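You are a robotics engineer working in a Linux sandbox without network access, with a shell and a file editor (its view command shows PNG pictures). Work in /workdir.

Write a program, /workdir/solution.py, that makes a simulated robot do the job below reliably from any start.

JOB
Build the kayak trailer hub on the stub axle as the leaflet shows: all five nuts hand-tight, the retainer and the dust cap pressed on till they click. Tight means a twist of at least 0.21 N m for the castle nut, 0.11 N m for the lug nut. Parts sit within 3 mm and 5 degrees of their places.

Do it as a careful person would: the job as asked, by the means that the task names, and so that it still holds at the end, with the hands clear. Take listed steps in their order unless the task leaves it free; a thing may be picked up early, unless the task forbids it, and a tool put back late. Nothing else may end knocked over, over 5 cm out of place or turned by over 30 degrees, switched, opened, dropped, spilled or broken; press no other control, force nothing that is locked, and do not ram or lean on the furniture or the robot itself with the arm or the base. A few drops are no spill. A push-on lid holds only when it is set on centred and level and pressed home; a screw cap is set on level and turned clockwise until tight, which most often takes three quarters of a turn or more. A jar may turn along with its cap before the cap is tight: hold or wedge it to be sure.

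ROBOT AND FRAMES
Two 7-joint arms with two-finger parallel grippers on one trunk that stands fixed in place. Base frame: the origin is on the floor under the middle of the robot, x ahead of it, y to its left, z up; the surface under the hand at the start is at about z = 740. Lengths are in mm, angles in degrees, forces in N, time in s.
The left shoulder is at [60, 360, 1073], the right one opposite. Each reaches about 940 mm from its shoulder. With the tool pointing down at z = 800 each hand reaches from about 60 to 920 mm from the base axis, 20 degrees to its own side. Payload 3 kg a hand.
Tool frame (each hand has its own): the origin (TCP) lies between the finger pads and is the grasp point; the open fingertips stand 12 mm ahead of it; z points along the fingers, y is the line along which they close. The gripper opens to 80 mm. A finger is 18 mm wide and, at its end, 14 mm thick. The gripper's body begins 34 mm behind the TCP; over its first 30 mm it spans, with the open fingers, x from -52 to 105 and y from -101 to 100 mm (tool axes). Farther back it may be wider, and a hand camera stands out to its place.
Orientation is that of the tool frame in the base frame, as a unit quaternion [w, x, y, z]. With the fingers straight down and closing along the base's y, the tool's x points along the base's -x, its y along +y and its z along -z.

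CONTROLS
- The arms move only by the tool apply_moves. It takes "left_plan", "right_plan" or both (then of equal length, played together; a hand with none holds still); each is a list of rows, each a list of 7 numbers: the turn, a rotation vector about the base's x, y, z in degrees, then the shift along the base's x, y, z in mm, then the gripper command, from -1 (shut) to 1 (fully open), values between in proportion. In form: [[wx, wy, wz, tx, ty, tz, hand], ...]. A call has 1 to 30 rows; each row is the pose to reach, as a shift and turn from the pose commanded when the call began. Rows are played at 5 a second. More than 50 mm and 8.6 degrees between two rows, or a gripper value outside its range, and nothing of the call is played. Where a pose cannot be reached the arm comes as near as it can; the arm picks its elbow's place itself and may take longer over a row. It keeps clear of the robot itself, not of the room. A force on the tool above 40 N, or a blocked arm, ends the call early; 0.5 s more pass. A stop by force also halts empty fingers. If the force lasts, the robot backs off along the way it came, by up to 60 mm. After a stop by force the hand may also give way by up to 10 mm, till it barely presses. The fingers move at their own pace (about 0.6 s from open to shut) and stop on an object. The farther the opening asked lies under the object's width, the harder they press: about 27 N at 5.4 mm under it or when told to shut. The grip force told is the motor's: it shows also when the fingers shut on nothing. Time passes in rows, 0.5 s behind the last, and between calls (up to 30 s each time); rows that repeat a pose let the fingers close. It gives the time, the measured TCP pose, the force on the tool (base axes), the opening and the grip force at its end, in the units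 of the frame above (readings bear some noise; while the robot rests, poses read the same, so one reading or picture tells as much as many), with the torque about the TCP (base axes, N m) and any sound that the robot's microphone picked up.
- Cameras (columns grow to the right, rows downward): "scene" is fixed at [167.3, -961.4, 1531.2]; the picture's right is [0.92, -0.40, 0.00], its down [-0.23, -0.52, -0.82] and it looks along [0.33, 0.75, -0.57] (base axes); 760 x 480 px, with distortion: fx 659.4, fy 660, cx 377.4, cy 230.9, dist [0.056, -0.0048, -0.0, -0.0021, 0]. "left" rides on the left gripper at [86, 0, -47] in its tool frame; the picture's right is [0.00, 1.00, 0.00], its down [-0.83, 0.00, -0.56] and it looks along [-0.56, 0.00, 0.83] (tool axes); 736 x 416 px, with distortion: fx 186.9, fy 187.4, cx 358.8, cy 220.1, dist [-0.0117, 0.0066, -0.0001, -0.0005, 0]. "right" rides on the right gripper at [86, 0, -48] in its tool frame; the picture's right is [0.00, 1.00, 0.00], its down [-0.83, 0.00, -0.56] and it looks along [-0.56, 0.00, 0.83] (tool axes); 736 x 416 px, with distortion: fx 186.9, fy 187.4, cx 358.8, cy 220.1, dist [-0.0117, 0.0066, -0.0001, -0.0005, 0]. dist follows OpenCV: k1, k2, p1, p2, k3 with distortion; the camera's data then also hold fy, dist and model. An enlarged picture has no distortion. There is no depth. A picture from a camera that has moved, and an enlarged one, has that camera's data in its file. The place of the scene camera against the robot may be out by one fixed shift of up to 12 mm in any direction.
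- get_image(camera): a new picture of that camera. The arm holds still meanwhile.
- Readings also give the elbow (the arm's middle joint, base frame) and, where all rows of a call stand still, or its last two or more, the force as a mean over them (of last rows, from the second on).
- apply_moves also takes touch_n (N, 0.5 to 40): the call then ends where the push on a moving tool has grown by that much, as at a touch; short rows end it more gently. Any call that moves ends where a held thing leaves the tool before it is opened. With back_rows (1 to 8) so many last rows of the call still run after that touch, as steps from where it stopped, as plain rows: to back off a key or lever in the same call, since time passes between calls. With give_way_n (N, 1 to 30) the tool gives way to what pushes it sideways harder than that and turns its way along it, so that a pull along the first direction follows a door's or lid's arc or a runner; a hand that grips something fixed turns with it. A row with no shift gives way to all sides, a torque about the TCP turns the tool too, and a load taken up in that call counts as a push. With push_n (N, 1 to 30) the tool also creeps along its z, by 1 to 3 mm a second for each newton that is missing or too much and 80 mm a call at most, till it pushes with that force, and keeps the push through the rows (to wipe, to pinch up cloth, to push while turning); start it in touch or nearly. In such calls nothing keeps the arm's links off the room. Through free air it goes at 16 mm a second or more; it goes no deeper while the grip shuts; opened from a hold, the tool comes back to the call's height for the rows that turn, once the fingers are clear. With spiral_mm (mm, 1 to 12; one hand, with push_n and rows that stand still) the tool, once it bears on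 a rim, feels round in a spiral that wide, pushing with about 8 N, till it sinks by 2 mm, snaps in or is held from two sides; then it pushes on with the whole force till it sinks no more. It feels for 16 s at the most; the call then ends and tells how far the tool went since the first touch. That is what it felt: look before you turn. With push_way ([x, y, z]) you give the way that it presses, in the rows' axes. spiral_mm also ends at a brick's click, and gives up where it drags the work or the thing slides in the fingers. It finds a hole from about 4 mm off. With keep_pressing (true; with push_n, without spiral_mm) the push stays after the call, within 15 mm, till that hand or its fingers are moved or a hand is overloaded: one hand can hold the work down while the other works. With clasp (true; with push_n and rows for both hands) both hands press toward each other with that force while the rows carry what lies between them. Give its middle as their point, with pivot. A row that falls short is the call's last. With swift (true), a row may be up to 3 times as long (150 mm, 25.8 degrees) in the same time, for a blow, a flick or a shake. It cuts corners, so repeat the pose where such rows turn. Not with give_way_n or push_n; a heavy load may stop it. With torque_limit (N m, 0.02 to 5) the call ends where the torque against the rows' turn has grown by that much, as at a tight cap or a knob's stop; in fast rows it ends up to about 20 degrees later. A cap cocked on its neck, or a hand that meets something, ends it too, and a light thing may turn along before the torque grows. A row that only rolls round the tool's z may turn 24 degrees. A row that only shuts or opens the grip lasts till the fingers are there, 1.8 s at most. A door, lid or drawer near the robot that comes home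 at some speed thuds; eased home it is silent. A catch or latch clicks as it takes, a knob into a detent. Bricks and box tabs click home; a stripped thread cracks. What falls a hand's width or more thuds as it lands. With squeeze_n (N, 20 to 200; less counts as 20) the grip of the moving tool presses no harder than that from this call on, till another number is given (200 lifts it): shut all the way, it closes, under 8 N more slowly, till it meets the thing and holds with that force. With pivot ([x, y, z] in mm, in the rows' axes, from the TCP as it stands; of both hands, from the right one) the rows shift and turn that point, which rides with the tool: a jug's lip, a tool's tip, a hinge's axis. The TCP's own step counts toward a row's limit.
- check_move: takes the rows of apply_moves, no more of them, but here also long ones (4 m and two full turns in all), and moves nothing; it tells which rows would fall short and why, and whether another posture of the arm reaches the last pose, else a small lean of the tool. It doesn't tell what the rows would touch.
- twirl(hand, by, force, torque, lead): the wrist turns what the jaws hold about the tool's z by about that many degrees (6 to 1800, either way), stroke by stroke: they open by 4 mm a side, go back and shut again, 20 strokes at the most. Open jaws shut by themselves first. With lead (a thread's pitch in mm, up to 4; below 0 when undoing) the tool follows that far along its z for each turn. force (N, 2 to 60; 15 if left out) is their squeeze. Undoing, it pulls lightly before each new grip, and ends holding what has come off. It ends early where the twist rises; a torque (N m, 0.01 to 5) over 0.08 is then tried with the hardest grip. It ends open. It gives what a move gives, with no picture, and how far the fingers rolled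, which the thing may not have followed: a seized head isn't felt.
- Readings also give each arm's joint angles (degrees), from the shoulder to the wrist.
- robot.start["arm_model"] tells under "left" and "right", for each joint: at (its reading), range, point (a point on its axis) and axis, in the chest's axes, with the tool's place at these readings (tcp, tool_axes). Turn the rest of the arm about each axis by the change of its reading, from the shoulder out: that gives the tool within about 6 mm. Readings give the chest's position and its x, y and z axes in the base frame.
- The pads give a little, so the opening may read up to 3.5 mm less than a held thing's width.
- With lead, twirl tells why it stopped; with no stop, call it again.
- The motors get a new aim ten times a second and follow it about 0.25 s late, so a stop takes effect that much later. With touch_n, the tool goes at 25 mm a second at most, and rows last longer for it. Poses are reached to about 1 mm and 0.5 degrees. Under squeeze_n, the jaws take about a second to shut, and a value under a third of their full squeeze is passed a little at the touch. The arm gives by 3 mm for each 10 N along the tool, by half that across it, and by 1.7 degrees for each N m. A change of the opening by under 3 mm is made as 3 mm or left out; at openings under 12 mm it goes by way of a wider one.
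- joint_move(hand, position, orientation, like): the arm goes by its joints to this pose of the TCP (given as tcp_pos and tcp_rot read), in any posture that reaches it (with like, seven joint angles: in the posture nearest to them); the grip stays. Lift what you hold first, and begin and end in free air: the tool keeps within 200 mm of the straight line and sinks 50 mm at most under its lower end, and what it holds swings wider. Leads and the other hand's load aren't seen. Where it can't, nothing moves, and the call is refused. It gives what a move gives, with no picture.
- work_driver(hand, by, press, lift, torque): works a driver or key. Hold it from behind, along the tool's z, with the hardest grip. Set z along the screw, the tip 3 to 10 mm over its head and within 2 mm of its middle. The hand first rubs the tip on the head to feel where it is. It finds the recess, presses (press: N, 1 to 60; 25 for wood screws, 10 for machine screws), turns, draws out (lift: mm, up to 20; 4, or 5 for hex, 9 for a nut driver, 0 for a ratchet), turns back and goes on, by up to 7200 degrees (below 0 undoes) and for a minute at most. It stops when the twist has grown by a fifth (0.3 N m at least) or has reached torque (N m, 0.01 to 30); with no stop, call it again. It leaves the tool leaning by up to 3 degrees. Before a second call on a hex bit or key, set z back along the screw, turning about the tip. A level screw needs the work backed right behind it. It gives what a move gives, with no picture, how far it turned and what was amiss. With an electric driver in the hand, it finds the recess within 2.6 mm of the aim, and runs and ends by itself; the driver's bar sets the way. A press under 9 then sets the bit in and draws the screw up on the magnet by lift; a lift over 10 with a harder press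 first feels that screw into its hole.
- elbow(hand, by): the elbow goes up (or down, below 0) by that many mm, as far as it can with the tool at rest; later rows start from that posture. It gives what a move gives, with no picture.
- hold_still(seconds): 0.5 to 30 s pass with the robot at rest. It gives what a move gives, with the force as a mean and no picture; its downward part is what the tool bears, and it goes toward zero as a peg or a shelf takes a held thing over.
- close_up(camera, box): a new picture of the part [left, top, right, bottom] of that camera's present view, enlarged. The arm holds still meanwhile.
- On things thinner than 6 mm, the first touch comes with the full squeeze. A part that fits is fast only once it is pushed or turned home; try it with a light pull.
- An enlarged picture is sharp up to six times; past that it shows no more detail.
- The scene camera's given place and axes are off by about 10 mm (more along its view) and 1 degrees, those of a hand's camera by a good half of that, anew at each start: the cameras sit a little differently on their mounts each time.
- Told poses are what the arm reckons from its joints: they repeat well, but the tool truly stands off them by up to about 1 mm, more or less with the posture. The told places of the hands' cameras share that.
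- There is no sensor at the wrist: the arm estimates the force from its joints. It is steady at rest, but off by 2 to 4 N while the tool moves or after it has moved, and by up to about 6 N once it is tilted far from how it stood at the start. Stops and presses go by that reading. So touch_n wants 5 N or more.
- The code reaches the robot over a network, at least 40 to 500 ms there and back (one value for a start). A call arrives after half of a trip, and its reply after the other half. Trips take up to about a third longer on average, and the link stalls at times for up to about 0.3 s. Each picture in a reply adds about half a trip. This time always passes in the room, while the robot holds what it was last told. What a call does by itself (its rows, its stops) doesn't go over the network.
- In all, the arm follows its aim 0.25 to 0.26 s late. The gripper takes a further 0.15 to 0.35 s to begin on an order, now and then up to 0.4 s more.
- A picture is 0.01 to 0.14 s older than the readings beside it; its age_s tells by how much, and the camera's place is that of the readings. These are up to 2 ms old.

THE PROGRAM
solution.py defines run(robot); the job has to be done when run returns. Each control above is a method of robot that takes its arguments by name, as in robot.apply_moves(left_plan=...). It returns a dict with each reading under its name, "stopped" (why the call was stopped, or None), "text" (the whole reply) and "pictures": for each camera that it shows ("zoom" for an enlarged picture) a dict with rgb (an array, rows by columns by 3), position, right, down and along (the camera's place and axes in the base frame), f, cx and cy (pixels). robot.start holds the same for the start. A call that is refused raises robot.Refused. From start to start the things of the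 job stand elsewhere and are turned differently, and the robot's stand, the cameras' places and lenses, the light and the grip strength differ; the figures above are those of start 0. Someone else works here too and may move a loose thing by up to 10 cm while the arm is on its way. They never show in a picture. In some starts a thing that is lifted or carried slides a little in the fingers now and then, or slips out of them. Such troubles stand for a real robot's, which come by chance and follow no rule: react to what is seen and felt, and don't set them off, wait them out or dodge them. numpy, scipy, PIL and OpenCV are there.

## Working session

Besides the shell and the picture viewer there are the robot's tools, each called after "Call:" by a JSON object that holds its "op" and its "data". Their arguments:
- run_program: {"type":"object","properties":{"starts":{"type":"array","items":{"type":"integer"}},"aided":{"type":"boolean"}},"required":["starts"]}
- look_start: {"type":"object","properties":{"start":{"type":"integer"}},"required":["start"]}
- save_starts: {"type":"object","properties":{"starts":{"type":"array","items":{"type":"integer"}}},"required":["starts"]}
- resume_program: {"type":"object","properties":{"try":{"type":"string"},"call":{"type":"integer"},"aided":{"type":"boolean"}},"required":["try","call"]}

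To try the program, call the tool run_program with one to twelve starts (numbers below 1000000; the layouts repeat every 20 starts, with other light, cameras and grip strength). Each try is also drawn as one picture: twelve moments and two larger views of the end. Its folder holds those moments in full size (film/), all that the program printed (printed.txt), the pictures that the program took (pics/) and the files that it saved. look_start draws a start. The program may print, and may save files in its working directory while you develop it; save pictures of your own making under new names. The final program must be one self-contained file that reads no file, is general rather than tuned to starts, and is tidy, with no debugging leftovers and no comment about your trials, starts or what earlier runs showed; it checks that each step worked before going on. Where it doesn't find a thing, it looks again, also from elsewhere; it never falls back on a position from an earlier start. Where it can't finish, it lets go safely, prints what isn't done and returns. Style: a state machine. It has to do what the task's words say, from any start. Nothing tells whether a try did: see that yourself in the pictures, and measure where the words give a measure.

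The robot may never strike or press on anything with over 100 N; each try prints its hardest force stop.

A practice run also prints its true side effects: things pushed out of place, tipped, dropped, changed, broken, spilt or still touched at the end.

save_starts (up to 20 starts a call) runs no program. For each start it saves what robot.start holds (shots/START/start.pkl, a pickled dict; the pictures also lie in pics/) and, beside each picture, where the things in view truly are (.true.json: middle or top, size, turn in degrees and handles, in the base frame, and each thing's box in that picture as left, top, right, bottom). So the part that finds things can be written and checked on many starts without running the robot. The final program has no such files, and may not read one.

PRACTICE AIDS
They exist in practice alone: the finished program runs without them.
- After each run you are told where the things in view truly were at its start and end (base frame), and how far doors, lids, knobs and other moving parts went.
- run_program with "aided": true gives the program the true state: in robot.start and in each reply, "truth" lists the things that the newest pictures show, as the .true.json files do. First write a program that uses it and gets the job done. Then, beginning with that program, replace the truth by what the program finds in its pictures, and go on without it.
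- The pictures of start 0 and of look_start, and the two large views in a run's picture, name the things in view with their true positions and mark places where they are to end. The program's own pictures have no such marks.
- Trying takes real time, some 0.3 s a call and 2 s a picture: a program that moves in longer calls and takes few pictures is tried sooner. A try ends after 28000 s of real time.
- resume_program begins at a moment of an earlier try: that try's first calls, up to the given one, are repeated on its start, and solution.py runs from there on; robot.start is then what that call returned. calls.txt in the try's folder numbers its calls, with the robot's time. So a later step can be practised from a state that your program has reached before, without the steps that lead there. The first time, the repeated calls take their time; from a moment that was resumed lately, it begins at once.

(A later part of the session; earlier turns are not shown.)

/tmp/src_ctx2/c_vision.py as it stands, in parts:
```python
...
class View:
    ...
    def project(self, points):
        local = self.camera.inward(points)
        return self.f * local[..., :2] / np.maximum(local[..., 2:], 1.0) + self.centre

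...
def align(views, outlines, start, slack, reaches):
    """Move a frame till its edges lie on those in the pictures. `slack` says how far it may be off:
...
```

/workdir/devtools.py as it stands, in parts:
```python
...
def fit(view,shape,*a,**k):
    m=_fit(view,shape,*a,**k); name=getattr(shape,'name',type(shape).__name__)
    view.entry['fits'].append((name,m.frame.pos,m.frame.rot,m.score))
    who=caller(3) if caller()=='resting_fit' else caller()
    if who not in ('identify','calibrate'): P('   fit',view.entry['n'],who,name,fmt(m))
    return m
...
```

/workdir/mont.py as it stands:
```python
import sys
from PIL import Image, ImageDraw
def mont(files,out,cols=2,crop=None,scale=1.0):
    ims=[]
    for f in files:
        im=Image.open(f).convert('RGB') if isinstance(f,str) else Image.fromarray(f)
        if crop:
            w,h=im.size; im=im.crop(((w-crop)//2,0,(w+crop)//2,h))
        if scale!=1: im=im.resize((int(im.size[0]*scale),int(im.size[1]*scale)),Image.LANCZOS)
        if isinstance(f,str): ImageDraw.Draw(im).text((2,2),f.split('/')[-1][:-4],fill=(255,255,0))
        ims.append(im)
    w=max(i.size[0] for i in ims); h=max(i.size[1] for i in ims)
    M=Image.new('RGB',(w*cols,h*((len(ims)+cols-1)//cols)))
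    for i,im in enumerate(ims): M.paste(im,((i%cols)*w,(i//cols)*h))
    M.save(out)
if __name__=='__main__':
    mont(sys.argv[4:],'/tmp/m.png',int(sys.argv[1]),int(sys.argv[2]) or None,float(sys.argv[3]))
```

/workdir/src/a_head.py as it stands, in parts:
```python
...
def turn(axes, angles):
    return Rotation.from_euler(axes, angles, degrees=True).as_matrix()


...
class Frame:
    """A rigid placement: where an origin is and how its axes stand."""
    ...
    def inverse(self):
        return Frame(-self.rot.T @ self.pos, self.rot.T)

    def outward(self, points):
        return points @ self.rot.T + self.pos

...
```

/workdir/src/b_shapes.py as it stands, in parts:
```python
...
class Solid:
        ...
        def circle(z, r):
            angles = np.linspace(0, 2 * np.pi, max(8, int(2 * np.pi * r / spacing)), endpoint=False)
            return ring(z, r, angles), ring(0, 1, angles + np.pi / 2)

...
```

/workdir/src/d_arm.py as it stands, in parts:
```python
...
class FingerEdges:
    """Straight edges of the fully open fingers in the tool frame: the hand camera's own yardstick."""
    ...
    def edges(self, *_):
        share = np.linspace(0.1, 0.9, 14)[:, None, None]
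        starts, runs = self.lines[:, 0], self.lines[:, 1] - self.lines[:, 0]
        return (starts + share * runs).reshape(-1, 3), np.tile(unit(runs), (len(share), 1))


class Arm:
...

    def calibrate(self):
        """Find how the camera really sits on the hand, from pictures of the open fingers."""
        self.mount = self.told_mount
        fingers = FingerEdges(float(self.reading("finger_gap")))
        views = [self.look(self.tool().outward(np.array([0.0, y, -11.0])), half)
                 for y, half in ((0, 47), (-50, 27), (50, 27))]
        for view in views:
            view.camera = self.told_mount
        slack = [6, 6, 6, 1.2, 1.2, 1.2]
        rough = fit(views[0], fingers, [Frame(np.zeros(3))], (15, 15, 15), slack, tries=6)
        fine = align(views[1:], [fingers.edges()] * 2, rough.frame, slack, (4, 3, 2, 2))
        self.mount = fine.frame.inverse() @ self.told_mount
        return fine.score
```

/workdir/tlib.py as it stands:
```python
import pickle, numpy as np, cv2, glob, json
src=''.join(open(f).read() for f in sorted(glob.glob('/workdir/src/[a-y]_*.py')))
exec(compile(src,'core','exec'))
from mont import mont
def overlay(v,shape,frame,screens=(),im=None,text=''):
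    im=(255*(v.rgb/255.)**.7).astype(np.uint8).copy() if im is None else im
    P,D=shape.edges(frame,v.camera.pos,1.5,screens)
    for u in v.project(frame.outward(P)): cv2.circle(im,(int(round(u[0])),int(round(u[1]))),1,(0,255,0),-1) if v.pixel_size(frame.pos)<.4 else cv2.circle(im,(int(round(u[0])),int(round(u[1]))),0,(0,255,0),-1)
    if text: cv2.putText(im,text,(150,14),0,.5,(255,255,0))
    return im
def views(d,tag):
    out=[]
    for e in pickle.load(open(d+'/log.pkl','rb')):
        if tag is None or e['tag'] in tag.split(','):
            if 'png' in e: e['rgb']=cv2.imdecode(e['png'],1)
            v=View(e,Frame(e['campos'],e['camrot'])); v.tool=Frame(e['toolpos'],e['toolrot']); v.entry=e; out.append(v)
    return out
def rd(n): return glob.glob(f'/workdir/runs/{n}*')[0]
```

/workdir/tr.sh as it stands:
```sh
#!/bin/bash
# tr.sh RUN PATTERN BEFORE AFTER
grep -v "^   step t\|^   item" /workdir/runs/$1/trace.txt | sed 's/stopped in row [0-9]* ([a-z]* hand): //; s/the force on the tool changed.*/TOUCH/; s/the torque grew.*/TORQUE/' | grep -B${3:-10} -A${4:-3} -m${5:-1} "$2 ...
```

```bash
cd /workdir; d=$(ls -d runs/* | tail -1); echo $d; grep -v "^   play\|trim" $d/trace.txt | sed 's/stopped in row [0-9]* ([a-z]* hand): //; s/the force on the tool changed.*/TOUCH/' | cut -c1-170
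```

```text
runs/037_start15
   fit 0 in_hand inner bearing [550.06   0.42 912.66] tilt 0.5 yaw 30.1 score 0.75
   held [ 0.69  0.12 13.54] [-0.2 -0.1] gap 45.1
   first t 328.1 p [550.9, -0.1, 855.3] yaw -0.0 F [0.8, -1.4, -0.9] T [-0.08, -0.14, 0.16] gap 45.1  TOUCH
      TRUE grease seal [550.0, 0.0, 779.0] yaw -40.0 tilt 5 [773.0, 785.0]
      TRUE taper bearing [550.0, 0.0, 850.0] yaw 87.0 tilt 0 [842.0, 857.0]
   tw0 t 329.4 p [550.9, -0.0, 855.2] yaw 0.0 F [1.0, -0.1, 4.9] T [-0.16, -0.1, 0.16] gap 45.1  
   tw1 t 330.8 p [550.9, 0.6, 854.7] yaw 4.7 F [2.3, -1.4, 3.4] T [0.0, -0.19, -0.01] gap 45.1  
   tw2 t 332.1 p [550.1, 0.8, 851.7] yaw 9.6 F [0.4, -0.5, 0.1] T [0.05, 0.07, -0.02] gap 45.1  
   tw3 t 333.4 p [550.1, 0.8, 849.4] yaw 14.7 F [0.4, -1.0, -0.6] T [0.11, 0.09, -0.07] gap 45.1  
   tw4 t 334.7 p [550.2, 0.8, 849.2] yaw 19.6 F [0.2, 0.8, -0.7] T [-0.2, 0.08, -0.05] gap 45.1  
   tw5 t 336.0 p [550.5, 1.0, 849.2] yaw 24.6 F [2.1, -0.2, 0.1] T [-0.12, -0.02, -0.2] gap 45.1  
   tw6 t 337.3 p [549.9, 0.6, 849.2] yaw 29.5 F [-1.4, -0.5, 0.9] T [-0.24, -0.01, -0.36] gap 45.1  
   tw7 t 338.6 p [550.4, 1.0, 848.9] yaw 34.8 F [0.3, -0.5, 0.0] T [-0.16, 0.08, -0.1] gap 45.1  
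   tw8 t 340.0 p [550.2, 0.8, 849.3] yaw 39.7 F [0.1, -0.7, -0.2] T [0.02, 0.1, -0.05] gap 45.1  
   tw9 t 341.3 p [550.3, 1.0, 849.1] yaw 44.9 F [1.8, -0.8, 0.2] T [0.14, 0.08, -0.28] gap 45.1  
   tw10 t 342.6 p [549.9, 0.5, 849.1] yaw 49.8 F [0.8, -0.3, 0.7] T [0.08, 0.17, -0.25] gap 45.1  
   tw11 t 343.9 p [550.0, 1.0, 849.4] yaw 54.9 F [-0.4, -0.7, 0.0] T [-0.03, 0.0, -0.09] gap 45.1  
   tw12 t 345.2 p [550.0, 0.9, 849.0] yaw 59.7 F [0.6, 0.0, -0.4] T [-0.16, 0.16, 0.0] gap 45.1  
   tw13 t 346.6 p [550.1, 1.1, 849.0] yaw 64.6 F [-0.2, 1.3, -1.0] T [-0.25, -0.01, 0.04] gap 45.1  
      TRUE grease seal [550.0, 0.0, 779.0] yaw -40.0 tilt 5 [773.0, 785.0]
      TRUE taper bearing [550.0, 0.0, 843.0] yaw 152.0 tilt 0 [835.0, 851.0]
   up t 348.8 p [549.8, 1.0, 883.5] yaw 64.6 F [-0.4, -0.4, -1.8] T [0.09, -0.01, -0.04] gap 45.1  
   straight 0 True t 361.4 p [551.0, 0.2, 855.7] yaw 0.0 F [0.5, -1.9, -1.1] T [0.0, -0.06, 0.09] gap 45.1  TOUCH
   up t 363.1 p [550.5, 0.8, 883.0] yaw 0.0 F [-0.2, -0.2, -1.6] T [-0.07, -0.15, -0.08] gap 45.1  
   straight 6 True t 373.9 p [550.8, 0.1, 854.6] yaw 5.6 F [0.8, -1.1, -3.1] T [0.02, -0.12, -0.03] gap 45.1  TOUCH
   up t 375.7 p [551.3, -0.3, 884.2] yaw 5.6 F [0.1, -0.1, -1.0] T [0.03, -0.03, -0.2] gap 45.1  
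   straight 12 False t 386.5 p [550.4, 0.3, 847.4] yaw 11.9 F [-0.1, -0.9, 0.8] T [0.12, -0.13, 0.03] gap 45.1  
   up t 388.4 p [550.6, -0.2, 882.1] yaw 11.9 F [0.2, -1.0, -1.3] T [0.04, 0.08, -0.12] gap 45.1  
   straight 18 True t 399.0 p [550.4, 0.4, 859.3] yaw 17.8 F [0.8, 0.3, -0.4] T [-0.23, 0.04, -0.15] gap 45.1  TOUCH
   up t 400.6 p [550.2, 0.3, 882.4] yaw 17.8 F [-0.4, 0.2, -1.1] T [-0.32, -0.14, -0.04] gap 45.1  
   straight 24 True t 411.4 p [551.0, 0.3, 855.3] yaw 24.2 F [1.4, -0.3, -1.9] T [-0.04, 0.14, 0.01] gap 45.1  TOUCH
   up t 413.1 p [551.0, 0.3, 883.6] yaw 24.1 F [-0.2, -0.3, -2.3] T [0.05, -0.23, 0.13] gap 45.1  
   straight 30 True t 423.9 p [550.9, 0.5, 859.1] yaw 29.5 F [0.8, -1.1, -1.4] T [0.03, 0.04, -0.11] gap 45.1  TOUCH
   up t 425.5 p [550.7, 0.1, 882.9] yaw 29.5 F [0.3, -0.1, -1.5] T [-0.22, 0.09, -0.15] gap 45.1  
   straight 36 True t 436.1 p [550.7, 0.4, 858.9] yaw 35.9 F [-0.9, -0.6, 1.2] T [0.02, -0.17, -0.06] gap 45.1  TOUCH
   up t 437.6 p [550.8, 0.8, 882.7] yaw 35.9 F [-0.4, 0.6, -1.4] T [-0.02, -0.1, -0.1] gap 45.1  
   straight 42 False t 446.3 p [551.0, 0.7, 847.6] yaw 42.3 F [0.4, 0.4, 0.1] T [-0.14, 0.09, -0.12] gap 45.1  
   twisting 0 True t 459.9 p [550.8, 0.5, 854.2] yaw -23.1 F [-1.3, 0.5, -3.3] T [-0.07, -0.1, -0.11] gap 45.1  TOUCH
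   twisting 6 True t 468.2 p [550.6, -0.3, 853.7] yaw -20.6 F [-0.4, 1.3, 0.5] T [-0.24, -0.03, -0.21] gap 45.1  TOUCH
   twisting 12 False t 478.7 p [550.4, 0.3, 849.8] yaw -17.8 F [0.8, 0.4, 3.9] T [-0.05, 0.16, -0.04] gap 45.1  
   twisting 18 False t 493.6 p [550.6, -0.1, 847.8] yaw -12.2 F [0.3, -1.3, 1.0] T [-0.02, -0.05, -0.07] gap 45.1  
   twisting 24 False t 508.6 p [550.7, 0.1, 848.6] yaw -6.3 F [-0.3, 0.3, -1.1] T [-0.07, 0.01, -0.04] gap 45.1  
   twisting 30 True t 523.8 p [550.7, 0.4, 851.6] yaw 1.9 F [-0.3, 0.6, 0.5] T [-0.1, -0.16, -0.18] gap 45.1  TOUCH
end
```

```bash
cd /workdir; for s in 4 7 15; do echo "=== $s"; ./tr.sh 036_start$s "SETBACK.*held thing" 7 5 3 | grep -v "fit .*identify"; done
```

```text
=== 4
CHOOSE washer right [642. -64. 768.  30.   0.   0.] cost 1.5 put None cpu 0.0 [ 13.  30.  37. 106. -22.  52. -29.]
FETCH call 722 t 885.7 washer
   fit 80 pick washer [641.67 -62.5  757.28] tilt 0.0 yaw 0.0 score 0.86
   fit 81 in_hand washer [641.45 -62.55 779.68] tilt 0.2 yaw 0.1 score 0.88
   held [-0.33 -0.03 10.52] [-0.2  0.2] gap 38.2
MOUNT call 734 t 901.2 washer
   play t 903.1 p [636.8, -56.5, 912.8] yaw 31.8 F [0.1, 0.0, -0.2] T [-0.05, -0.05, 0.03] gap 9.8 thud the held thing left the tool; the commanded pose is now the measured on
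   SETBACK the right arm did not get there: the held thing left the tool; the commanded pose is now the measured one
      TRUE [([641.0, -62.0, 782.0], 0), ([642.0, -62.0, 752.0], 0)]
RECOVER call 736 t 903.1 washer
CHOOSE washer right [ 591. -112.  753.   30.    0.    0.] cost 0.0 put None cpu 0.0 [ 5. 21. 20. 99. -1. 76. 25.]
FETCH call 750 t 916.1 washer
   fit 85 pick washer [ 591.5  -111.69  739.38] tilt 0.0 yaw -0.0 score 0.88
--
CHOOSE lug nut left [ 560.  392.  757. -109.   50.    0.] cost 1.9 put [614. 390. 768.   3. -33.   0.] cpu 0.3 [ -6.  -3. -11. 120.  -1.  62. -17.]
FETCH call 927 t 1180.0 lug nut
   fit 104 pick lug nut [559.93 393.96 750.3 ] tilt 90.0 yaw 166.5 score 0.65
   fit 105 in_hand lug nut [567.28 416.62 771.63] tilt 89.8 yaw -180.0 score 0.67
   held [10.4   0.17 24.22] [-36.8  -0.2] gap 21.1
SET_DOWN call 939 t 1196.8 lug nut
   play t 1198.6 p [569.6, 392.2, 815.7] yaw -87.8 F [0.8, -0.3, -1.8] T [0.2, 0.24, -0.03] gap 0.0  the held thing left the tool; the commanded pose is now the measured one
   SETBACK the left arm did not get there: the held thing left the tool; the commanded pose is now the measured one
      TRUE [([500.0, 100.0, 863.0], 0), ([500.0, 100.0, 868.0], 0), ([563.0, 410.0, 750.0], 90), ([329.0, 226.0, 749.0], 90), ([514.0, -161.0, 749.0], 90), ([354.0, -174.0, 74
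RECOVER call 941 t 1198.6 lug nut
CHOOSE lug nut left [562. 400. 757. -96.  50.   0.] cost 1.9 put [614. 419. 768.   6. -33.   0.] cpu 0.2 [ -0.  12.  -2. 110.  -0.  73.  -2.]
FETCH call 955 t 1214.4 lug nut
   fit 108 pick lug nut [562.11 401.43 750.45] tilt 90.0 yaw 176.7 score 0.68
=== 7
CHOOSE lug nut right [410.  59. 757. 184.  50.   0.] cost 2.0 put [436. 115. 768.  52. -33.   0.] cpu 0.3 [ 32.  19.  -0. 115.   0.  46. -22.]
FETCH call 1284 t 1820.6 lug nut
   fit 129 pick lug nut [434.51  60.81 749.25] tilt 90.0 yaw -81.2 score 0.64
   fit 130 in_hand lug nut [434.3   61.3  770.94] tilt 88.9 yaw -150.2 score 0.70
   held [10.11 -0.2  24.54] [-36.    0.5] gap 20.6
SET_DOWN call 1297 t 1841.1 lug nut
   play t 1844.3 p [420.1, 83.1, 815.2] yaw 128.2 F [0.3, -3.6, 0.4] T [0.34, 0.07, -0.03] gap 0.0  the held thing left the tool; the commanded pose is now the measured one
   SETBACK the right arm did not get there: the held thing left the tool; the commanded pose is now the measured one
      TRUE [([600.0, 0.0, 863.0], 0), ([600.0, 0.0, 868.0], 0), ([147.0, 291.0, 142.0], 25), ([544.0, 295.0, 749.0], 90), ([542.0, -365.0, 749.0], 90), ([569.0, -41.0, 857.0],
RECOVER call 1299 t 1844.3 lug nut
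CHOOSE lug nut left [ 546.  293.  754. -111.    0.    0.] cost 0.4 put [560. 300. 755.  38.   0.   0.] cpu 0.2 [ 34.   4.  -6. 120.  10.  74.  23.]
FETCH call 1316 t 1868.3 lug nut
   fit 132 pick lug nut [538.79 280.73 750.04] tilt 90.0 yaw 40.0 score 0.77
=== 15
CHOOSE lug nut right [ 619. -270.  762.   39.    0.    0.] cost 0.1 put None cpu 0.0 [ -8.  33.  22. 141.  24. -28. -27.]
FETCH call 1132 t 1613.8 lug nut
   fit 143 pick lug nut [ 617.35 -271.26  740.2 ] tilt 0.0 yaw 8.5 score 0.50
   fit 144 in_hand lug nut [ 616.48 -272.21  762.78] tilt 0.5 yaw 7.9 score 0.69
   held [ 1.44  0.02 21.22] [0.3 0.1] gap 18.6
MOUNT call 1144 t 1630.0 lug nut
   play t 1632.5 p [602.4, -237.3, 918.0] yaw 39.4 F [-0.7, 1.2, 0.3] T [0.03, -0.19, -0.03] gap 0.0 thud the held thing left the tool; the commanded pose is now the measured 
   SETBACK the right arm did not get there: the held thing left the tool; the commanded pose is now the measured one
      TRUE [([550.0, 0.0, 863.0], 0), ([550.0, 0.0, 868.0], 0), ([515.0, 37.0, 857.0], 0), ([619.0, 332.0, 749.0], 90), ([373.0, -216.0, 749.0], 90), ([621.0, -347.0, 750.0], 
RECOVER call 1146 t 1632.5 lug nut
CHOOSE lug nut left [ 364. -213.  757. -191.   50.    0.] cost 2.8 put [674. 152. 768. -19. -33.   0.] cpu 0.3 [-12.  -4.  -2. 122.  -0.  62. -13.]
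FETCH call 1164 t 1653.4 lug nut
   fit 147 pick lug nut [ 388.46 -218.53  750.24] tilt 90.0 yaw 30.4 score 0.67
--
CHOOSE lug nut right [ 619. -360.  762.   30.    0.    0.] cost 0.1 put None cpu 0.0 [-26.  36.  33. 141.  33. -30. -39.]
FETCH call 1460 t 2223.0 lug nut
   fit 171 pick lug nut [ 617.72 -358.81  739.94] tilt 0.0 yaw 1.8 score 0.46
   fit 172 in_hand lug nut [ 616.94 -359.88  762.46] tilt 1.1 yaw 1.3 score 0.70
   held [ 0.85  0.07 21.44] [1. 0.] gap 18.6
MOUNT call 1472 t 2239.1 lug nut
   play t 2242.5 p [537.9, -111.2, 919.4] yaw 39.6 F [-1.0, 0.0, 0.3] T [0.02, -0.05, 0.03] gap 0.0 thud the held thing left the tool; the commanded pose is now the measured o
   SETBACK the right arm did not get there: the held thing left the tool; the commanded pose is now the measured one
      TRUE [([550.0, 0.0, 863.0], 0), ([550.0, 0.0, 868.0], 0), ([516.0, 37.0, 857.0], 0), ([588.0, 34.0, 857.0], 0), ([584.0, -38.0, 857.0], 0), ([557.0, -205.0, 750.0], 90)]
RECOVER call 1474 t 2242.5 lug nut
SEARCH call 1486 t 2256.5 lug nut
CHOOSE lug nut right [ 558. -204.  754.   98.    0.    0.] cost 0.3 put [ 590. -270.  755.  -35.    0.    0.] cpu 0.2 [ 14.  11. -17. 110.   2.  74.  -4.]
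FETCH call 1492 t 2260.2 lug nut
```

```bash
cd /workdir; grep -v "^   step t\|^   item" runs/036_start8/trace.txt | sed 's/stopped in row [0-9]* ([a-z]* hand): //; s/the force on the tool changed.*/TOUCH/' | awk '/CHOOSE inner/{f=1} f' | cut -c1-170 | sed -n '14,110p'
```

```text
   inspect inner bearing high 1.82 off [-0.01 -0.08]
      TRUE grease seal [500.0, -200.0, 777.0] yaw 164.0 tilt 0 [773.0, 781.0]
      TRUE taper bearing [500.0, -200.0, 789.0] yaw -129.0 tilt 0 [781.0, 796.0]
CHOOSE lug nut right [ 393. -224.  754.   11.    0.    0.] cost 2.4 put [ 530. -480.  755.   31.    0.    0.] cpu 0.7 [ -1.  -0.  21. 143.   0.  38.  19.]
FETCH call 316 t 399.8 hub
   fit 132 pick lug nut [ 394.21 -232.67  750.05] tilt 90.0 yaw 68.3 score 0.80
   fit 133 in_hand lug nut [ 389.17 -209.29  771.95] tilt 90.1 yaw 88.0 score 0.75
   held [ 0.71 15.21  3.74] [ -0.2 -57.3] gap 30.0
SET_DOWN call 328 t 418.5 hub
   fit 134 in_hand lug nut [ 521.64 -467.48  775.78] tilt 90.4 yaw 83.4 score 0.81
   held [ 0.69 15.19  3.78] [ -0.2 -57.3] gap 30.0
   let go t 429.1 p [530.2, -480.0, 754.0] yaw 30.9 F [1.1, -0.7, 1.0] T [-0.26, 0.33, 0.08] gap 40.0  
CHOOSE hub right [586.  -4. 824.  15.   0.   0.] cost 0.1 put [590.   0. 825.  34.   0.   0.] cpu 1.0 [-33.  23.  16. 139. -18.  20. -33.]
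FETCH call 339 t 432.0 hub
   fit 135 pick hub [587.96  -4.44 739.61] tilt 0.0 yaw 15.7 score 0.76
   fit 136 in_hand hub [587.43  -4.2  761.25] tilt 0.1 yaw 16.0 score 0.73
   held [ 0.55 -0.28 85.24] [0.1 0.2] gap 58.2
SET_DOWN call 351 t 451.8 hub
   fit 137 in_hand hub [589.55  -0.45 765.3 ] tilt 0.1 yaw 36.7 score 0.81
   held [ 0.55 -0.3  85.2 ] [0.1 0.1] gap 58.2
   let go t 461.6 p [590.6, 0.5, 826.2] yaw 34.1 F [0.6, -0.3, 0.5] T [0.01, 0.46, -0.17] gap 69.2  
CHOOSE hub right [590.  -0. 824.  37.   0.   0.] cost 0.0 put [590.   0. 825.  34.   0.   0.] cpu 1.1 [  2.  37.  35. 105. -28.  47.  18.]
FETCH call 362 t 464.5 hub
   fit 138 pick hub [590.74  -0.15 739.51] tilt 0.0 yaw 36.8 score 0.83
   fit 139 in_hand hub [591.08  -0.65 761.95] tilt 0.1 yaw 36.7 score 0.81
   held [-0.28  0.   84.65] [ 0.1 -0.1] gap 58.2
SET_DOWN call 374 t 481.4 hub
   fit 140 in_hand hub [590.57  -0.61 765.75] tilt 0.1 yaw 34.1 score 0.79
   held [-0.28 -0.01 84.65] [ 0.1 -0.1] gap 58.2
   let go t 490.2 p [590.2, 0.2, 825.3] yaw 34.0 F [0.5, 0.6, 0.6] T [-0.05, 0.35, -0.1] gap 69.2  
CHOOSE hub right [590.   0. 824.  34.   0.   0.] cost 0.0 put [590.   0. 825.  34.   0.   0.] cpu 1.0 [  2.  37.  35. 105. -28.  47.  18.]
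FETCH call 385 t 493.1 hub
   fit 141 pick hub [590.81   0.3  739.69] tilt 0.0 yaw 34.2 score 0.84
   fit 142 in_hand hub [590.44   0.29 761.63] tilt 0.1 yaw 34.1 score 0.78
   held [-0.62 -0.1  84.37] [0.1 0. ] gap 58.2
SET_DOWN call 397 t 509.7 hub
   fit 143 in_hand hub [589.95   0.1  765.43] tilt 0.1 yaw 34.1 score 0.78
   held [-0.63 -0.11 84.37] [0.1 0. ] gap 58.2
   let go t 518.8 p [589.9, -0.2, 825.4] yaw 34.0 F [-0.3, -0.6, 0.5] T [0.06, 0.31, 0.07] gap 69.2  
CHOOSE hub right [591.   0. 824.  34.   0.   0.] cost 0.0 put [590.   0. 825.  34.   0.   0.] cpu 1.0 [  2.  37.  35. 106. -28.  46.  18.]
FETCH call 408 t 521.7 hub
   fit 144 pick hub [590.68   0.1  739.78] tilt 0.0 yaw 34.2 score 0.84
   fit 145 in_hand hub [590.7   -0.11 761.32] tilt 0.1 yaw 34.2 score 0.78
   held [-0.14 -0.04 84.58] [ 0.1 -0. ] gap 58.2
SET_DOWN call 420 t 538.3 hub
   fit 146 in_hand hub [590.35   0.2  765.45] tilt 0.1 yaw 34.1 score 0.78
   held [-0.17 -0.07 84.55] [ 0.1 -0. ] gap 58.2
   let go t 547.3 p [590.3, 0.0, 825.1] yaw 34.1 F [1.3, -0.5, 0.4] T [-0.15, 0.4, -0.08] gap 69.2  
CHOOSE hub right [590.  -0. 824.  34.   0.   0.] cost 0.0 put [590.   0. 825.  34.   0.   0.] cpu 1.0 [  2.  37.  35. 106. -28.  46.  18.]
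FETCH call 431 t 550.2 hub
   fit 147 pick hub [590.63   0.26 739.79] tilt 0.0 yaw 34.2 score 0.83
   fit 148 in_hand hub [590.92  -0.21 761.57] tilt 0.1 yaw 34.1 score 0.80
   held [ 0.17  0.07 84.63] [ 0.1 -0.1] gap 58.2
SET_DOWN call 443 t 566.8 hub
   fit 149 in_hand hub [590.36  -0.46 765.96] tilt 0.1 yaw 34.1 score 0.80
   held [ 0.12  0.01 84.64] [ 0.1 -0.1] gap 58.2
   let go t 575.7 p [589.7, 0.0, 825.1] yaw 34.1 F [0.9, -0.5, 1.0] T [-0.01, 0.51, 0.03] gap 69.2  
CHOOSE hub right [590.  -0. 824.  34.   0.   0.] cost 0.0 put [590.   0. 825.  34.   0.   0.] cpu 1.0 [  2.  37.  35. 105. -29.  47.  18.]
FETCH call 454 t 578.5 hub
   fit 150 pick hub [590.     0.28 739.71] tilt 0.0 yaw 34.2 score 0.84
   fit 151 in_hand hub [589.45   0.43 761.03] tilt 0.4 yaw 34.1 score 0.79
   held [-0.27  0.09 85.27] [ 0.1 -0.1] gap 58.2
SET_DOWN call 466 t 595.1 hub
   fit 152 in_hand hub [589.9    0.04 764.93] tilt 0.4 yaw 34.1 score 0.78
   held [-0.25  0.11 85.27] [ 0.1 -0.1] gap 58.2
   let go t 604.1 p [590.2, 0.3, 826.2] yaw 34.1 F [1.2, 0.2, 0.4] T [0.03, 0.54, -0.15] gap 69.2  
CHOOSE hub right [590.   0. 824.  34.   0.   0.] cost 0.0 put [590.   0. 825.  34.   0.   0.] cpu 1.0 [  2.  37.  35. 106. -28.  46.  18.]
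FETCH call 477 t 607.0 hub
   fit 153 pick hub [590.26   0.84 739.65] tilt 0.0 yaw 34.2 score 0.84
   fit 154 in_hand hub [589.97   0.55 762.28] tilt 0.1 yaw 34.1 score 0.79
   held [ 0.1  -0.48 84.72] [0.1 0.3] gap 58.2
SET_DOWN call 489 t 624.0 hub
   fit 155 in_hand hub [589.83  -0.75 765.79] tilt 0.1 yaw 34.1 score 0.79
   held [ 0.13 -0.47 84.71] [0.1 0.3] gap 58.2
   let go t 633.1 p [590.0, 0.5, 825.4] yaw 34.1 F [0.2, 0.5, 0.6] T [-0.18, 0.26, -0.03] gap 69.2  
CHOOSE hub right [590.  -0. 824.  34.   0.   0.] cost 0.0 put [590.   0. 825.  34.   0.   0.] cpu 1.0 [  3.  37.  34. 105. -28.  46.  18.]
FETCH call 500 t 635.9 hub
   fit 156 pick hub [589.78   0.32 739.5 ] tilt 0.0 yaw 34.2 score 0.84
   fit 157 in_hand hub [589.97   0.35 761.7 ] tilt 0.1 yaw 34.1 score 0.79
   held [ 0.32 -0.37 85.39] [0.1 0.2] gap 58.2
SET_DOWN call 512 t 652.7 hub
   fit 158 in_hand hub [590.52   0.01 765.2 ] tilt 0.1 yaw 34.1 score 0.80
   held [ 0.37 -0.37 85.4 ] [0.1 0.2] gap 58.2
   let go t 661.5 p [590.0, -0.2, 826.2] yaw 34.1 F [-0.2, 0.2, 0.0] T [-0.07, 0.47, 0.06] gap 69.2  
CHOOSE hub right [590.  -0. 824.  34.   0.   0.] cost 0.0 put [590.   0. 825.  34.   0.   0.] cpu 0.9 [  3.  37.  34. 106. -28.  46.  17.]
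FETCH call 523 t 664.4 hub
   fit 159 pick hub [589.92  -0.29 739.72] tilt 0.0 yaw 34.2 score 0.84
   fit 160 in_hand hub [590.3   -0.39 761.24] tilt 0.1 yaw 34.1 score 0.79
   held [-0.18 -0.25 84.96] [0.1 0.1] gap 58.2
SET_DOWN call 535 t 680.8 hub
   fit 161 in_hand hub [589.99  -0.35 764.93] tilt 0.1 yaw 34.1 score 0.80
   held [-0.19 -0.21 84.97] [0.1 0.1] gap 58.2
   let go t 689.8 p [590.6, -0.1, 826.2] yaw 34.1 F [0.8, -0.1, -0.6] T [0.06, 0.55, -0.14] gap 69.2  
CHOOSE hub right [590.  -0. 824.  34.   0.   0.] cost 0.0 put [590.   0. 825.  34.   0.   0.] cpu 1.1 [  3.  37.  34. 106. -28.  46.  17.]
FETCH call 546 t 692.7 hub
   fit 162 pick hub [591.19   0.07 739.63] tilt 0.0 yaw 34.2 score 0.83
   fit 163 in_hand hub [591.34  -0.47 761.15] tilt 0.1 yaw 34.1 score 0.80
```

```bash
cd /workdir; echo == 11; ./tr.sh 036_start11 "SETBACK the hub" 2 14 1 | grep -v "fit .*identify"; echo == 8; ./tr.sh 036_start8 "SETBACK" 4 3 4 | grep -v "fit .*identify"; echo == 9; head -12 runs/036_start9/trace.txt; echo == 19; ./tr.sh 036_start19 "SETBACK" 12 6 2; grep "item" runs/036_start19/trace.txt | head -16
```

```text
== 11
   play t 342.0 p [600.0, -0.6, 883.7] yaw 0.1 F [-0.3, 2.0, -6.1] T [-0.16, 0.01, -0.02] gap 58.4  TOUCH
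   play t 345.4 p [599.8, -0.4, 882.4] yaw 0.1 F [0.1, 1.7, -8.0] T [-0.24, 0.04, -0.04] gap 58.4  TOUCH
   SETBACK the hub does not go onto its seat
      TRUE [([599.0, 0.0, 851.0], 0)]
RECOVER call 287 t 347.3 hub
   play t 354.1 p [590.6, 251.5, 986.2] yaw -8.9 F [0.4, 0.7, -0.3] T [-0.11, 0.09, 0.02] gap 6.6 thud the held thing left the tool; the commanded pose is now the measured one
   SETBACK the left arm did not get there: the held thing left the tool; the commanded pose is now the measured one
      TRUE [([529.0, 193.0, 791.0], 58)]
RECOVER call 292 t 354.1 hub
SEARCH call 304 t 366.3 hub
FINISH call 426 t 499.9 hub
== 8
   let go t 747.3 p [590.4, -0.0, 826.7] yaw 34.1 F [0.1, -0.8, 0.1] T [0.06, 0.37, -0.12] gap 69.2  
CHOOSE hub right [590.  -0. 824.  34.   0.   0.] cost 0.0 put [590.   0. 825.  34.   0.   0.] cpu 0.9 [  3.  37.  34. 105. -28.  46.  17.]
FETCH call 592 t 750.1 hub
   fit 168 pick hub [591.35  -0.04 739.51] tilt 0.0 yaw 34.1 score 0.83
   SETBACK the hub is not in the fingers as it should be
      TRUE [([591.0, 0.0, 786.0], 0)]
RECOVER call 604 t 767.0 hub
   play t 769.4 p [570.1, 279.4, 1080.0] yaw -0.0 F [0.3, 0.7, 2.6] T [-0.01, 0.01, 0.09] gap 58.6  the held thing left the tool; the commanded pose is now the measured one
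   SETBACK the left arm did not get there: the held thing left the tool; the commanded pose is now the measured one
      TRUE [([591.0, 0.0, 786.0], 0)]
RECOVER call 607 t 769.4 hub
CHOOSE hub right [591.  -0. 824.  29.   0.   0.] cost 0.0 put [590.  -0. 825.  34.   0.   0.] cpu 0.9 [-7. 23. 34. 99. -6. 75. 28.]
--
   fit 175 in_hand hub [589.88  -0.95 761.42] tilt 0.1 yaw 36.7 score 0.71
   held [ 0.24 -0.52 84.58] [-0.1  0.3] gap 58.2
SET_DOWN call 656 t 833.2 hub
   play t 835.3 p [591.1, 0.3, 850.7] yaw 34.3 F [-0.4, -0.5, -0.3] T [-0.05, 0.24, -0.23] gap 48.2  the held thing left the tool; the commanded pose is now the measured one
   SETBACK the right arm did not get there: the held thing left the tool; the commanded pose is now the measured one
      TRUE [([590.0, -2.0, 786.0], 0)]
RECOVER call 658 t 835.3 hub
CHOOSE hub right [590.  -3. 824.  44.   0.   0.] cost 0.0 put [590.  -0. 825.  34.   0.   0.] cpu 1.0 [-7. 23. 34. 99. -6. 75. 28.]
--
CHOOSE hub right [590.  -0. 824.  34.   0.   0.] cost 0.0 put [590.   0. 825.  34.   0.   0.] cpu 1.0 [  3.  36.  34. 106. -28.  46.  17.]
FETCH call 833 t 1053.9 hub
   fit 199 pick hub [590.11   0.11 739.55] tilt 0.0 yaw 34.1 score 0.83
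   play t 1069.0 p [589.8, 0.7, 847.1] yaw 34.2 F [-0.3, -0.3, -0.1] T [-0.1, 0.39, -0.1] gap 48.2  the held thing left the tool; the commanded pose is now the measured one
   SETBACK the right arm did not get there: the held thing left the tool; the commanded pose is now the measured one
      TRUE [([588.0, 2.0, 786.0], 0)]
RECOVER call 844 t 1069.0 hub
CHOOSE hub right [587.   2. 824.  31.   0.   0.] cost 0.0 put [590.   0. 825.  34.   0.   0.] cpu 1.0 [-33.  -3.  16. 120.   1.  62. -18.]
== 9
SURVEY call 4 t 2.5 grease seal
   calib left [-4.36  6.51 15.42] 0.14
   calib left [-1.88  5.3  14.03] 0.16
   calib left [-4.36  6.48 15.43] 0.15
   SETBACK the left camera does not show the fingers clearly
      TRUE [([696.0, -72.0, 744.0], 0)]
RECOVER call 24 t 21.7 grease seal
SURVEY call 30 t 29.9 grease seal
   calib left [-5.19  5.69 14.74] 0.15
   calib left [-4.47  6.49 16.52] 0.19
   calib left [-4.28  6.55 15.01] 0.15
   SETBACK the left camera does not show the fingers clearly
== 19
   trim [-0.11  0.11 -0.06  0.83 -0.11  0.04] [ 52.  43. -34.  91.  28.  54. -28.]
   play t 1151.9 p [690.9, 68.7, 873.1] yaw -36.8 F [1.4, -1.8, -0.4] T [0.24, 0.38, 0.1] gap 18.6  TOUCH
   let go t 1153.5 p [690.8, 68.7, 873.1] yaw -36.8 F [0.8, -2.2, -0.7] T [0.24, 0.34, 0.08] gap 28.6  
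SECURE call 705 t 1156.5 lug nut
   fit 97 inspect lug nut [689.8   69.68 852.09] tilt 0.1 yaw -7.1 score 0.73
   inspect lug nut high 10.25 off [-0.11  0.08]
      TRUE lug nut [691.0, 69.0, 866.0] yaw 113.0 tilt 0 [851.0, 881.0]
   trim [-0.01 -0.09  0.61 -0.33  0.43 -0.15] [ 52.  44. -33.  91.  28.  54. -28.]
   play t 1307.2 p [690.0, 69.5, 867.6] yaw -38.9 F [0.9, -1.5, -1.2] T [-0.02, 0.08, 0.19] gap 18.5  TORQUE
   fit 98 inspect lug nut [689.5   69.98 843.99] tilt 0.4 yaw -7.3 score 0.74
   inspect lug nut high 2.14 off [-0.44  0.34]
      TRUE lug nut [691.0, 69.0, 857.0] yaw 112.0 tilt 0 [842.0, 872.0]
   SETBACK the lug nut is not home
      TRUE [([650.0, 100.0, 863.0], 0), ([650.0, 100.0, 868.0], 0), ([520.0, 461.0, 749.0], 90), ([691.0, 69.0, 857.0], 0), ([609.0, 29.0, 749.0], 90), ([619.0, 60.0, 857.0], 
RECOVER call 760 t 1317.9 lug nut
SECURE call 766 t 1326.7 lug nut
   fit 99 inspect lug nut [689.82  69.84 843.53] tilt 0.2 yaw -7.3 score 0.75
   inspect lug nut high 1.68 off [-0.17  0.14]
      TRUE lug nut [691.0, 69.0, 857.0] yaw 112.0 tilt 0 [842.0, 872.0]
--
   let go t 1450.9 p [611.6, 131.7, 871.7] yaw -37.9 F [-0.5, -2.4, -0.5] T [0.07, -0.25, 0.04] gap 28.6  
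SECURE call 850 t 1453.8 lug nut
   fit 108 inspect lug nut [610.41 132.65 851.66] tilt 0.1 yaw -7.7 score 0.68
   inspect lug nut high 9.81 off [ 0.1  -0.08]
      TRUE lug nut [611.0, 132.0, 866.0] yaw 112.0 tilt 0 [851.0, 881.0]
   trim [ 0.19 -0.03 -0.36  0.3   0.    0.  ] [ 39.  25. -17. 117.  11.  39. -22.]
   play t 1617.1 p [610.4, 133.3, 866.0] yaw -39.6 F [1.2, -2.0, -1.6] T [-0.12, -0.12, -0.06] gap 18.5  TORQUE
   play t 1618.2 p [610.3, 133.5, 866.0] yaw -39.8 F [0.9, -0.8, -1.9] T [0.06, 0.02, 0.01] gap 18.5  TORQUE
   play t 1619.5 p [610.2, 133.7, 866.0] yaw -40.1 F [-0.7, -1.3, -1.3] T [0.04, -0.17, 0.22] gap 18.5  TORQUE
   fit 109 inspect lug nut [610.52 133.42 842.96] tilt 0.1 yaw -8.7 score 0.70
   inspect lug nut high 1.11 off [-0.21  0.17]
      TRUE lug nut [611.0, 132.0, 857.0] yaw 111.0 tilt 0 [842.0, 872.0]
   SETBACK the hand cannot get at the lug nut
      TRUE [([650.0, 100.0, 863.0], 0), ([650.0, 100.0, 868.0], 0), ([611.0, 132.0, 857.0], 0), ([690.0, 68.0, 857.0], 0), ([609.0, 29.0, 749.0], 90), ([619.0, 61.0, 857.0], 0
RECOVER call 916 t 1627.0 lug nut
   SETBACK the hand cannot get at the lug nut
      TRUE [([650.0, 100.0, 863.0], 0), ([650.0, 100.0, 868.0], 0), ([611.0, 132.0, 857.0], 0), ([690.0, 68.0, 857.0], 0), ([609.0, 29.0, 749.0], 90), ([619.0, 61.0, 857.0], 0
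RECOVER call 928 t 1641.5 lug nut
   SETBACK the hand cannot get at the lug nut
   item grease seal [511.6 -19.4 744. ] tilt 0 yaw -0 score 0.91
   item lug nut [585.9 -52.2 749.5] tilt 90 yaw 158 score 0.74
   item lug nut [553.1 301.8 749.5] tilt 90 yaw 111 score 0.71
   item stub axle [650.3 100.1 809.5] tilt 0 yaw -0 score 0.52
   item outer bearing [ 590.4 -114.6  747.5] tilt 0 yaw -0 score 0.72
   item washer [762.6 -37.6 759.5] tilt 0 yaw -0 score 0.79
   item washer stand [762.6 -37.6 752. ] tilt 0 yaw 0 score 1.00
   item dust cap [ 712.1 -138.9  756.5] tilt 0 yaw -0 score 0.87
   item castle nut [774.8 128.9 747. ] tilt 0 yaw 48 score 0.80
   item lug nut [608.2  29.4 749.5] tilt 90 yaw 102 score 0.66
   item retainer [ 626.  -206.6  746. ] tilt 0 yaw 0 score 0.85
   item lug nut [518.3 461.  749.5] tilt 90 yaw 109 score 0.65
   item inner bearing [627.1 400.2 747.5] tilt 0 yaw 0 score 0.70
   item hub [764.3 466.5 786.5] tilt 0 yaw 15 score 0.63
```

```bash
cd /workdir; cat shw.py; python3 shw.py 036_start9 0,1,2,3,4,5 3 0.6
```

```text
import sys,glob,pickle,cv2,numpy as np
from tlib import *
d=sorted(glob.glob('/workdir/runs/*'))[-1] if sys.argv[1]=='last' else glob.glob(f'/workdir/runs/{sys.argv[1]}*')[0]
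sel=sys.argv[2].split(','); ims=[]
K={k.name:k for k in (*LEAFLET,AXLE)}; K['Shape']=AXLE_TIP
for v in views(d,None):
    e=v.entry
    if e['tag'] in sel or str(e['n']) in sel:
        im=(255*(v.rgb/255.)**.7).astype(np.uint8).copy(); txt=''
        if e['fits'] and len(sys.argv)<=5:
            n,p,r,s=max(e['fits'],key=lambda f:f[3]); txt='%s %.2f'%(n,s)
            if n in K: overlay(v,K[n],Frame(p,r),im=im)
        c=0 if e['tag']=='study' and v.f<400 else 130
        im=np.ascontiguousarray(im[::-1,::-1][:,c:im.shape[1]-c]); cv2.putText(im,'%d %s %s'%(e['n'],e['tag'],txt),(3,16),0,.55,(255,255,0),1); ims.append(im)
print(len(ims)); mont(ims,'/tmp/m.png',int(sys.argv[3]) if len(sys.argv)>3 else 3,None,float(sys.argv[4]) if len(sys.argv)>4 else 1)
6
```

View /tmp/m.png

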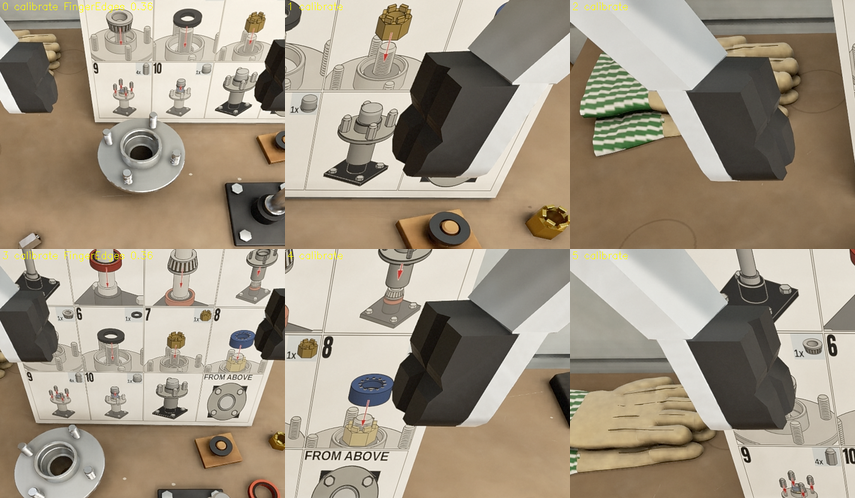

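```bash
cd /workdir; cat tlib.py; grep -h "calib" runs/034_*/trace.txt runs/036_*/trace.txt | grep -v start9 | awk '{print $2,$0}' | cut -c1-70 | grep -v "0\.1[0-9]$" | awk '{$1="";$2="";printf "%s |", $0; if(NR%4==0)print ""}'
```

```text
import pickle, numpy as np, cv2, glob, json
src=''.join(open(f).read() for f in sorted(glob.glob('/workdir/src/[a-y]_*.py')))
exec(compile(src,'core','exec'))
from mont import mont
def overlay(v,shape,frame,screens=(),im=None,text=''):
    im=(255*(v.rgb/255.)**.7).astype(np.uint8).copy() if im is None else im
    P,D=shape.edges(frame,v.camera.pos,1.5,screens)
    for u in v.project(frame.outward(P)): cv2.circle(im,(int(round(u[0])),int(round(u[1]))),1,(0,255,0),-1) if v.pixel_size(frame.pos)<.4 else cv2.circle(im,(int(round(u[0])),int(round(u[1]))),0,(0,255,0),-1)
    if text: cv2.putText(im,text,(150,14),0,.5,(255,255,0))
    return im
def views(d,tag):
    out=[]
    for e in pickle.load(open(d+'/log.pkl','rb')):
        if tag is None or e['tag'] in tag.split(','):
            if 'png' in e: e['rgb']=cv2.imdecode(e['png'],1)
            v=View(e,Frame(e['campos'],e['camrot'])); v.tool=Frame(e['toolpos'],e['toolrot']); v.entry=e; out.append(v)
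    return out
def rd(n): return glob.glob(f'/workdir/runs/{n}*')[0]
  left [1.95 2.68 2.96] 0.42 |  right [-0.44 -0.62 -0.1 ] 0.44 |  left [-9.37 1.67 7.95] 0.30 |  right [-4.2 0.56 3.61] 0.32 |
  left [ 7.71 7.09 -8.3 ] 0.44 |  right [-7.66 2.89 10.2 ] 0.30 |  left [ 4.94 0.52 -11.36] 0.36 |  right [-2.86 -0.16 -0.35] 0.42 |
  left [-0.75 2.36 -1.91] 0.41 |  right [-1.34 4.36 -1.7 ] 0.40 |  left [-1.2 3.24 -4.71] 0.39 |  right [-2.27 -4.97 1.31] 0.37 |
  left [ 3.36 1.01 -3.05] 0.44 |  right [ 0.96 -1.3 -5.14] 0.40 |  left [-5.59 -2.57 8.23] 0.25 |  right [-0.85 0.54 -6.78] 0.38 |
  left [-1.74 2.44 3.48] 0.41 |  right [-9.59 0.03 10.18] 0.27 |  left [-1.41 0.84 -4.15] 0.41 |  right [ 3.69 1.48 -3.85] 0.42 |
  left [ 8.01 5.89 -3.11] 0.46 |  right [-3.32 2.2 5.72] 0.27 |  left [2.15 2.55 0.86] 0.41 |  right [ 4.02 1.68 -3.06] 0.42 |
  left [ 4.94 0.53 -11.37] 0.35 |  right [-2.86 -0.14 -0.36] 0.43 |  left [-0.74 2.3 -1.87] 0.41 |  right [-1.34 4.37 -1.7 ] 0.40 |
  left [2.81 2.51 6.32] 0.31 |  right [ 1.62 -0.27 -0.09] 0.42 |  left [-2.89 1.2 3.62] 0.38 |  right [-3.4 0.62 0.19] 0.38 |
  left [ 2.51 -3.56 -2.63] 0.45 |  right [-0.48 6.3 -5.72] 0.40 |
```

```bash
cd /workdir; cat > t_.py <<'P'
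from tlib import *
import sys
told=Frame(np.array([86.0, 0.0, -47.0]), turn("YZ", [-34.15, 90]))
ims=[]
for run,k in (('036_start9',0),('036_start9',3),('036_start6',0)):
    V=views(rd(run),'calibrate')[k:k+3]
    fingers=FingerEdges(V[0].entry['gap'])
    for v in V: v.camera=told
    slack=[6,6,6,1.2,1.2,1.2]
    for sp in (15,21):
        rough=fit(V[0],fingers,[Frame(np.zeros(3))],(sp,)*3,slack,tries=6)
        fine=align(V[1:],[fingers.edges()]*2,rough.frame,slack,(4,3,2,2))
        f2=align(V[1:],[fingers.edges()]*2,fine.frame,slack,(8,6,4,3,2,2))
        for m in (rough,fine,f2):
            mt=m.frame.inverse()@told
            print(run,sp,(mt.pos-told.pos).round(2),Rotation.from_matrix(m.frame.rot).as_rotvec(degrees=True).round(2),round(m.score,2))
    for v in V[1:]:
        im=(255*(v.rgb/255.)**.7).astype(np.uint8).copy()
        for u in v.project(fine.frame.outward(fingers.edges()[0])): cv2.circle(im,(int(round(u[0])),int(round(u[1]))),1,(0,255,0),-1)
        ims.append(im)
mont(ims,'/tmp/m.png',2,None,0.9)
P
python3 t_.py
```

```text
036_start9 15 [-4.37  6.34 15.28] [-0.46 -0.36 -0.66] 0.36
036_start9 15 [-4.36  6.51 15.42] [-0.39 -0.31 -0.77] 0.14
036_start9 15 [-4.53  6.54 16.43] [-0.03  0.08 -0.77] 0.19Traceback (most recent call last):
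  File "/workdir/t_.py", line 11, in <module>
    rough=fit(V[0],fingers,[Frame(np.zeros(3))],(sp,)*3,slack,tries=6)
  File "core", line 416, in fit
  File "core", line 354, in agreement
  File "core", line 339, in sample
cv2.error: OpenCV(4.12.0) /io/opencv/modules/imgproc/src/imgwarp.cpp:1713: error: (-215:Assertion failed) dst.cols < SHRT_MAX && dst.rows < SHRT_MAX && src.cols < SHRT_MAX && src.rows < SHRT_MAX in function 'remap'
```

View /tmp/m.png

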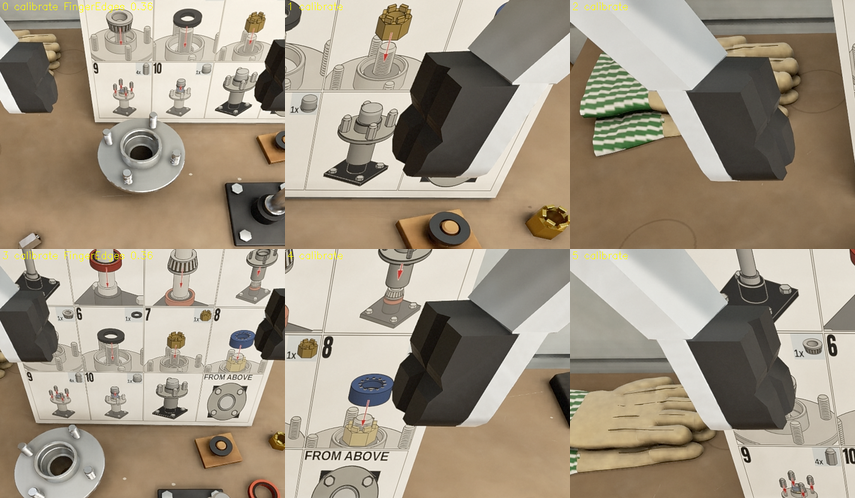

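```bash
cd /workdir; sed -i 's/for sp in (15,21)/for sp in (15,)/; s/fine.frame.outward/f2.frame.outward/' t_.py; python3 t_.py
```

```text
036_start9 15 [-4.37  6.34 15.28] [-0.46 -0.36 -0.66] 0.36
036_start9 15 [-4.36  6.51 15.42] [-0.39 -0.31 -0.77] 0.14
036_start9 15 [-4.53  6.54 16.43] [-0.03  0.08 -0.77] 0.19
036_start9 15 [-1.72  4.4  14.16] [-0.28 -0.54 -0.61] 0.36
036_start9 15 [-1.88  5.3  14.03] [-0.43 -0.65 -0.99] 0.16
036_start9 15 [-1.94  5.82 14.07] [-0.52 -0.64 -1.23] 0.16
036_start6 15 [2.8  2.48 6.33] [-0.73 -0.18 -0.15] 0.72
036_start6 15 [2.81 2.51 6.32] [-0.75 -0.2  -0.17] 0.31
036_start6 15 [2.81 2.51 6.32] [-0.75 -0.21 -0.17] 0.31
```

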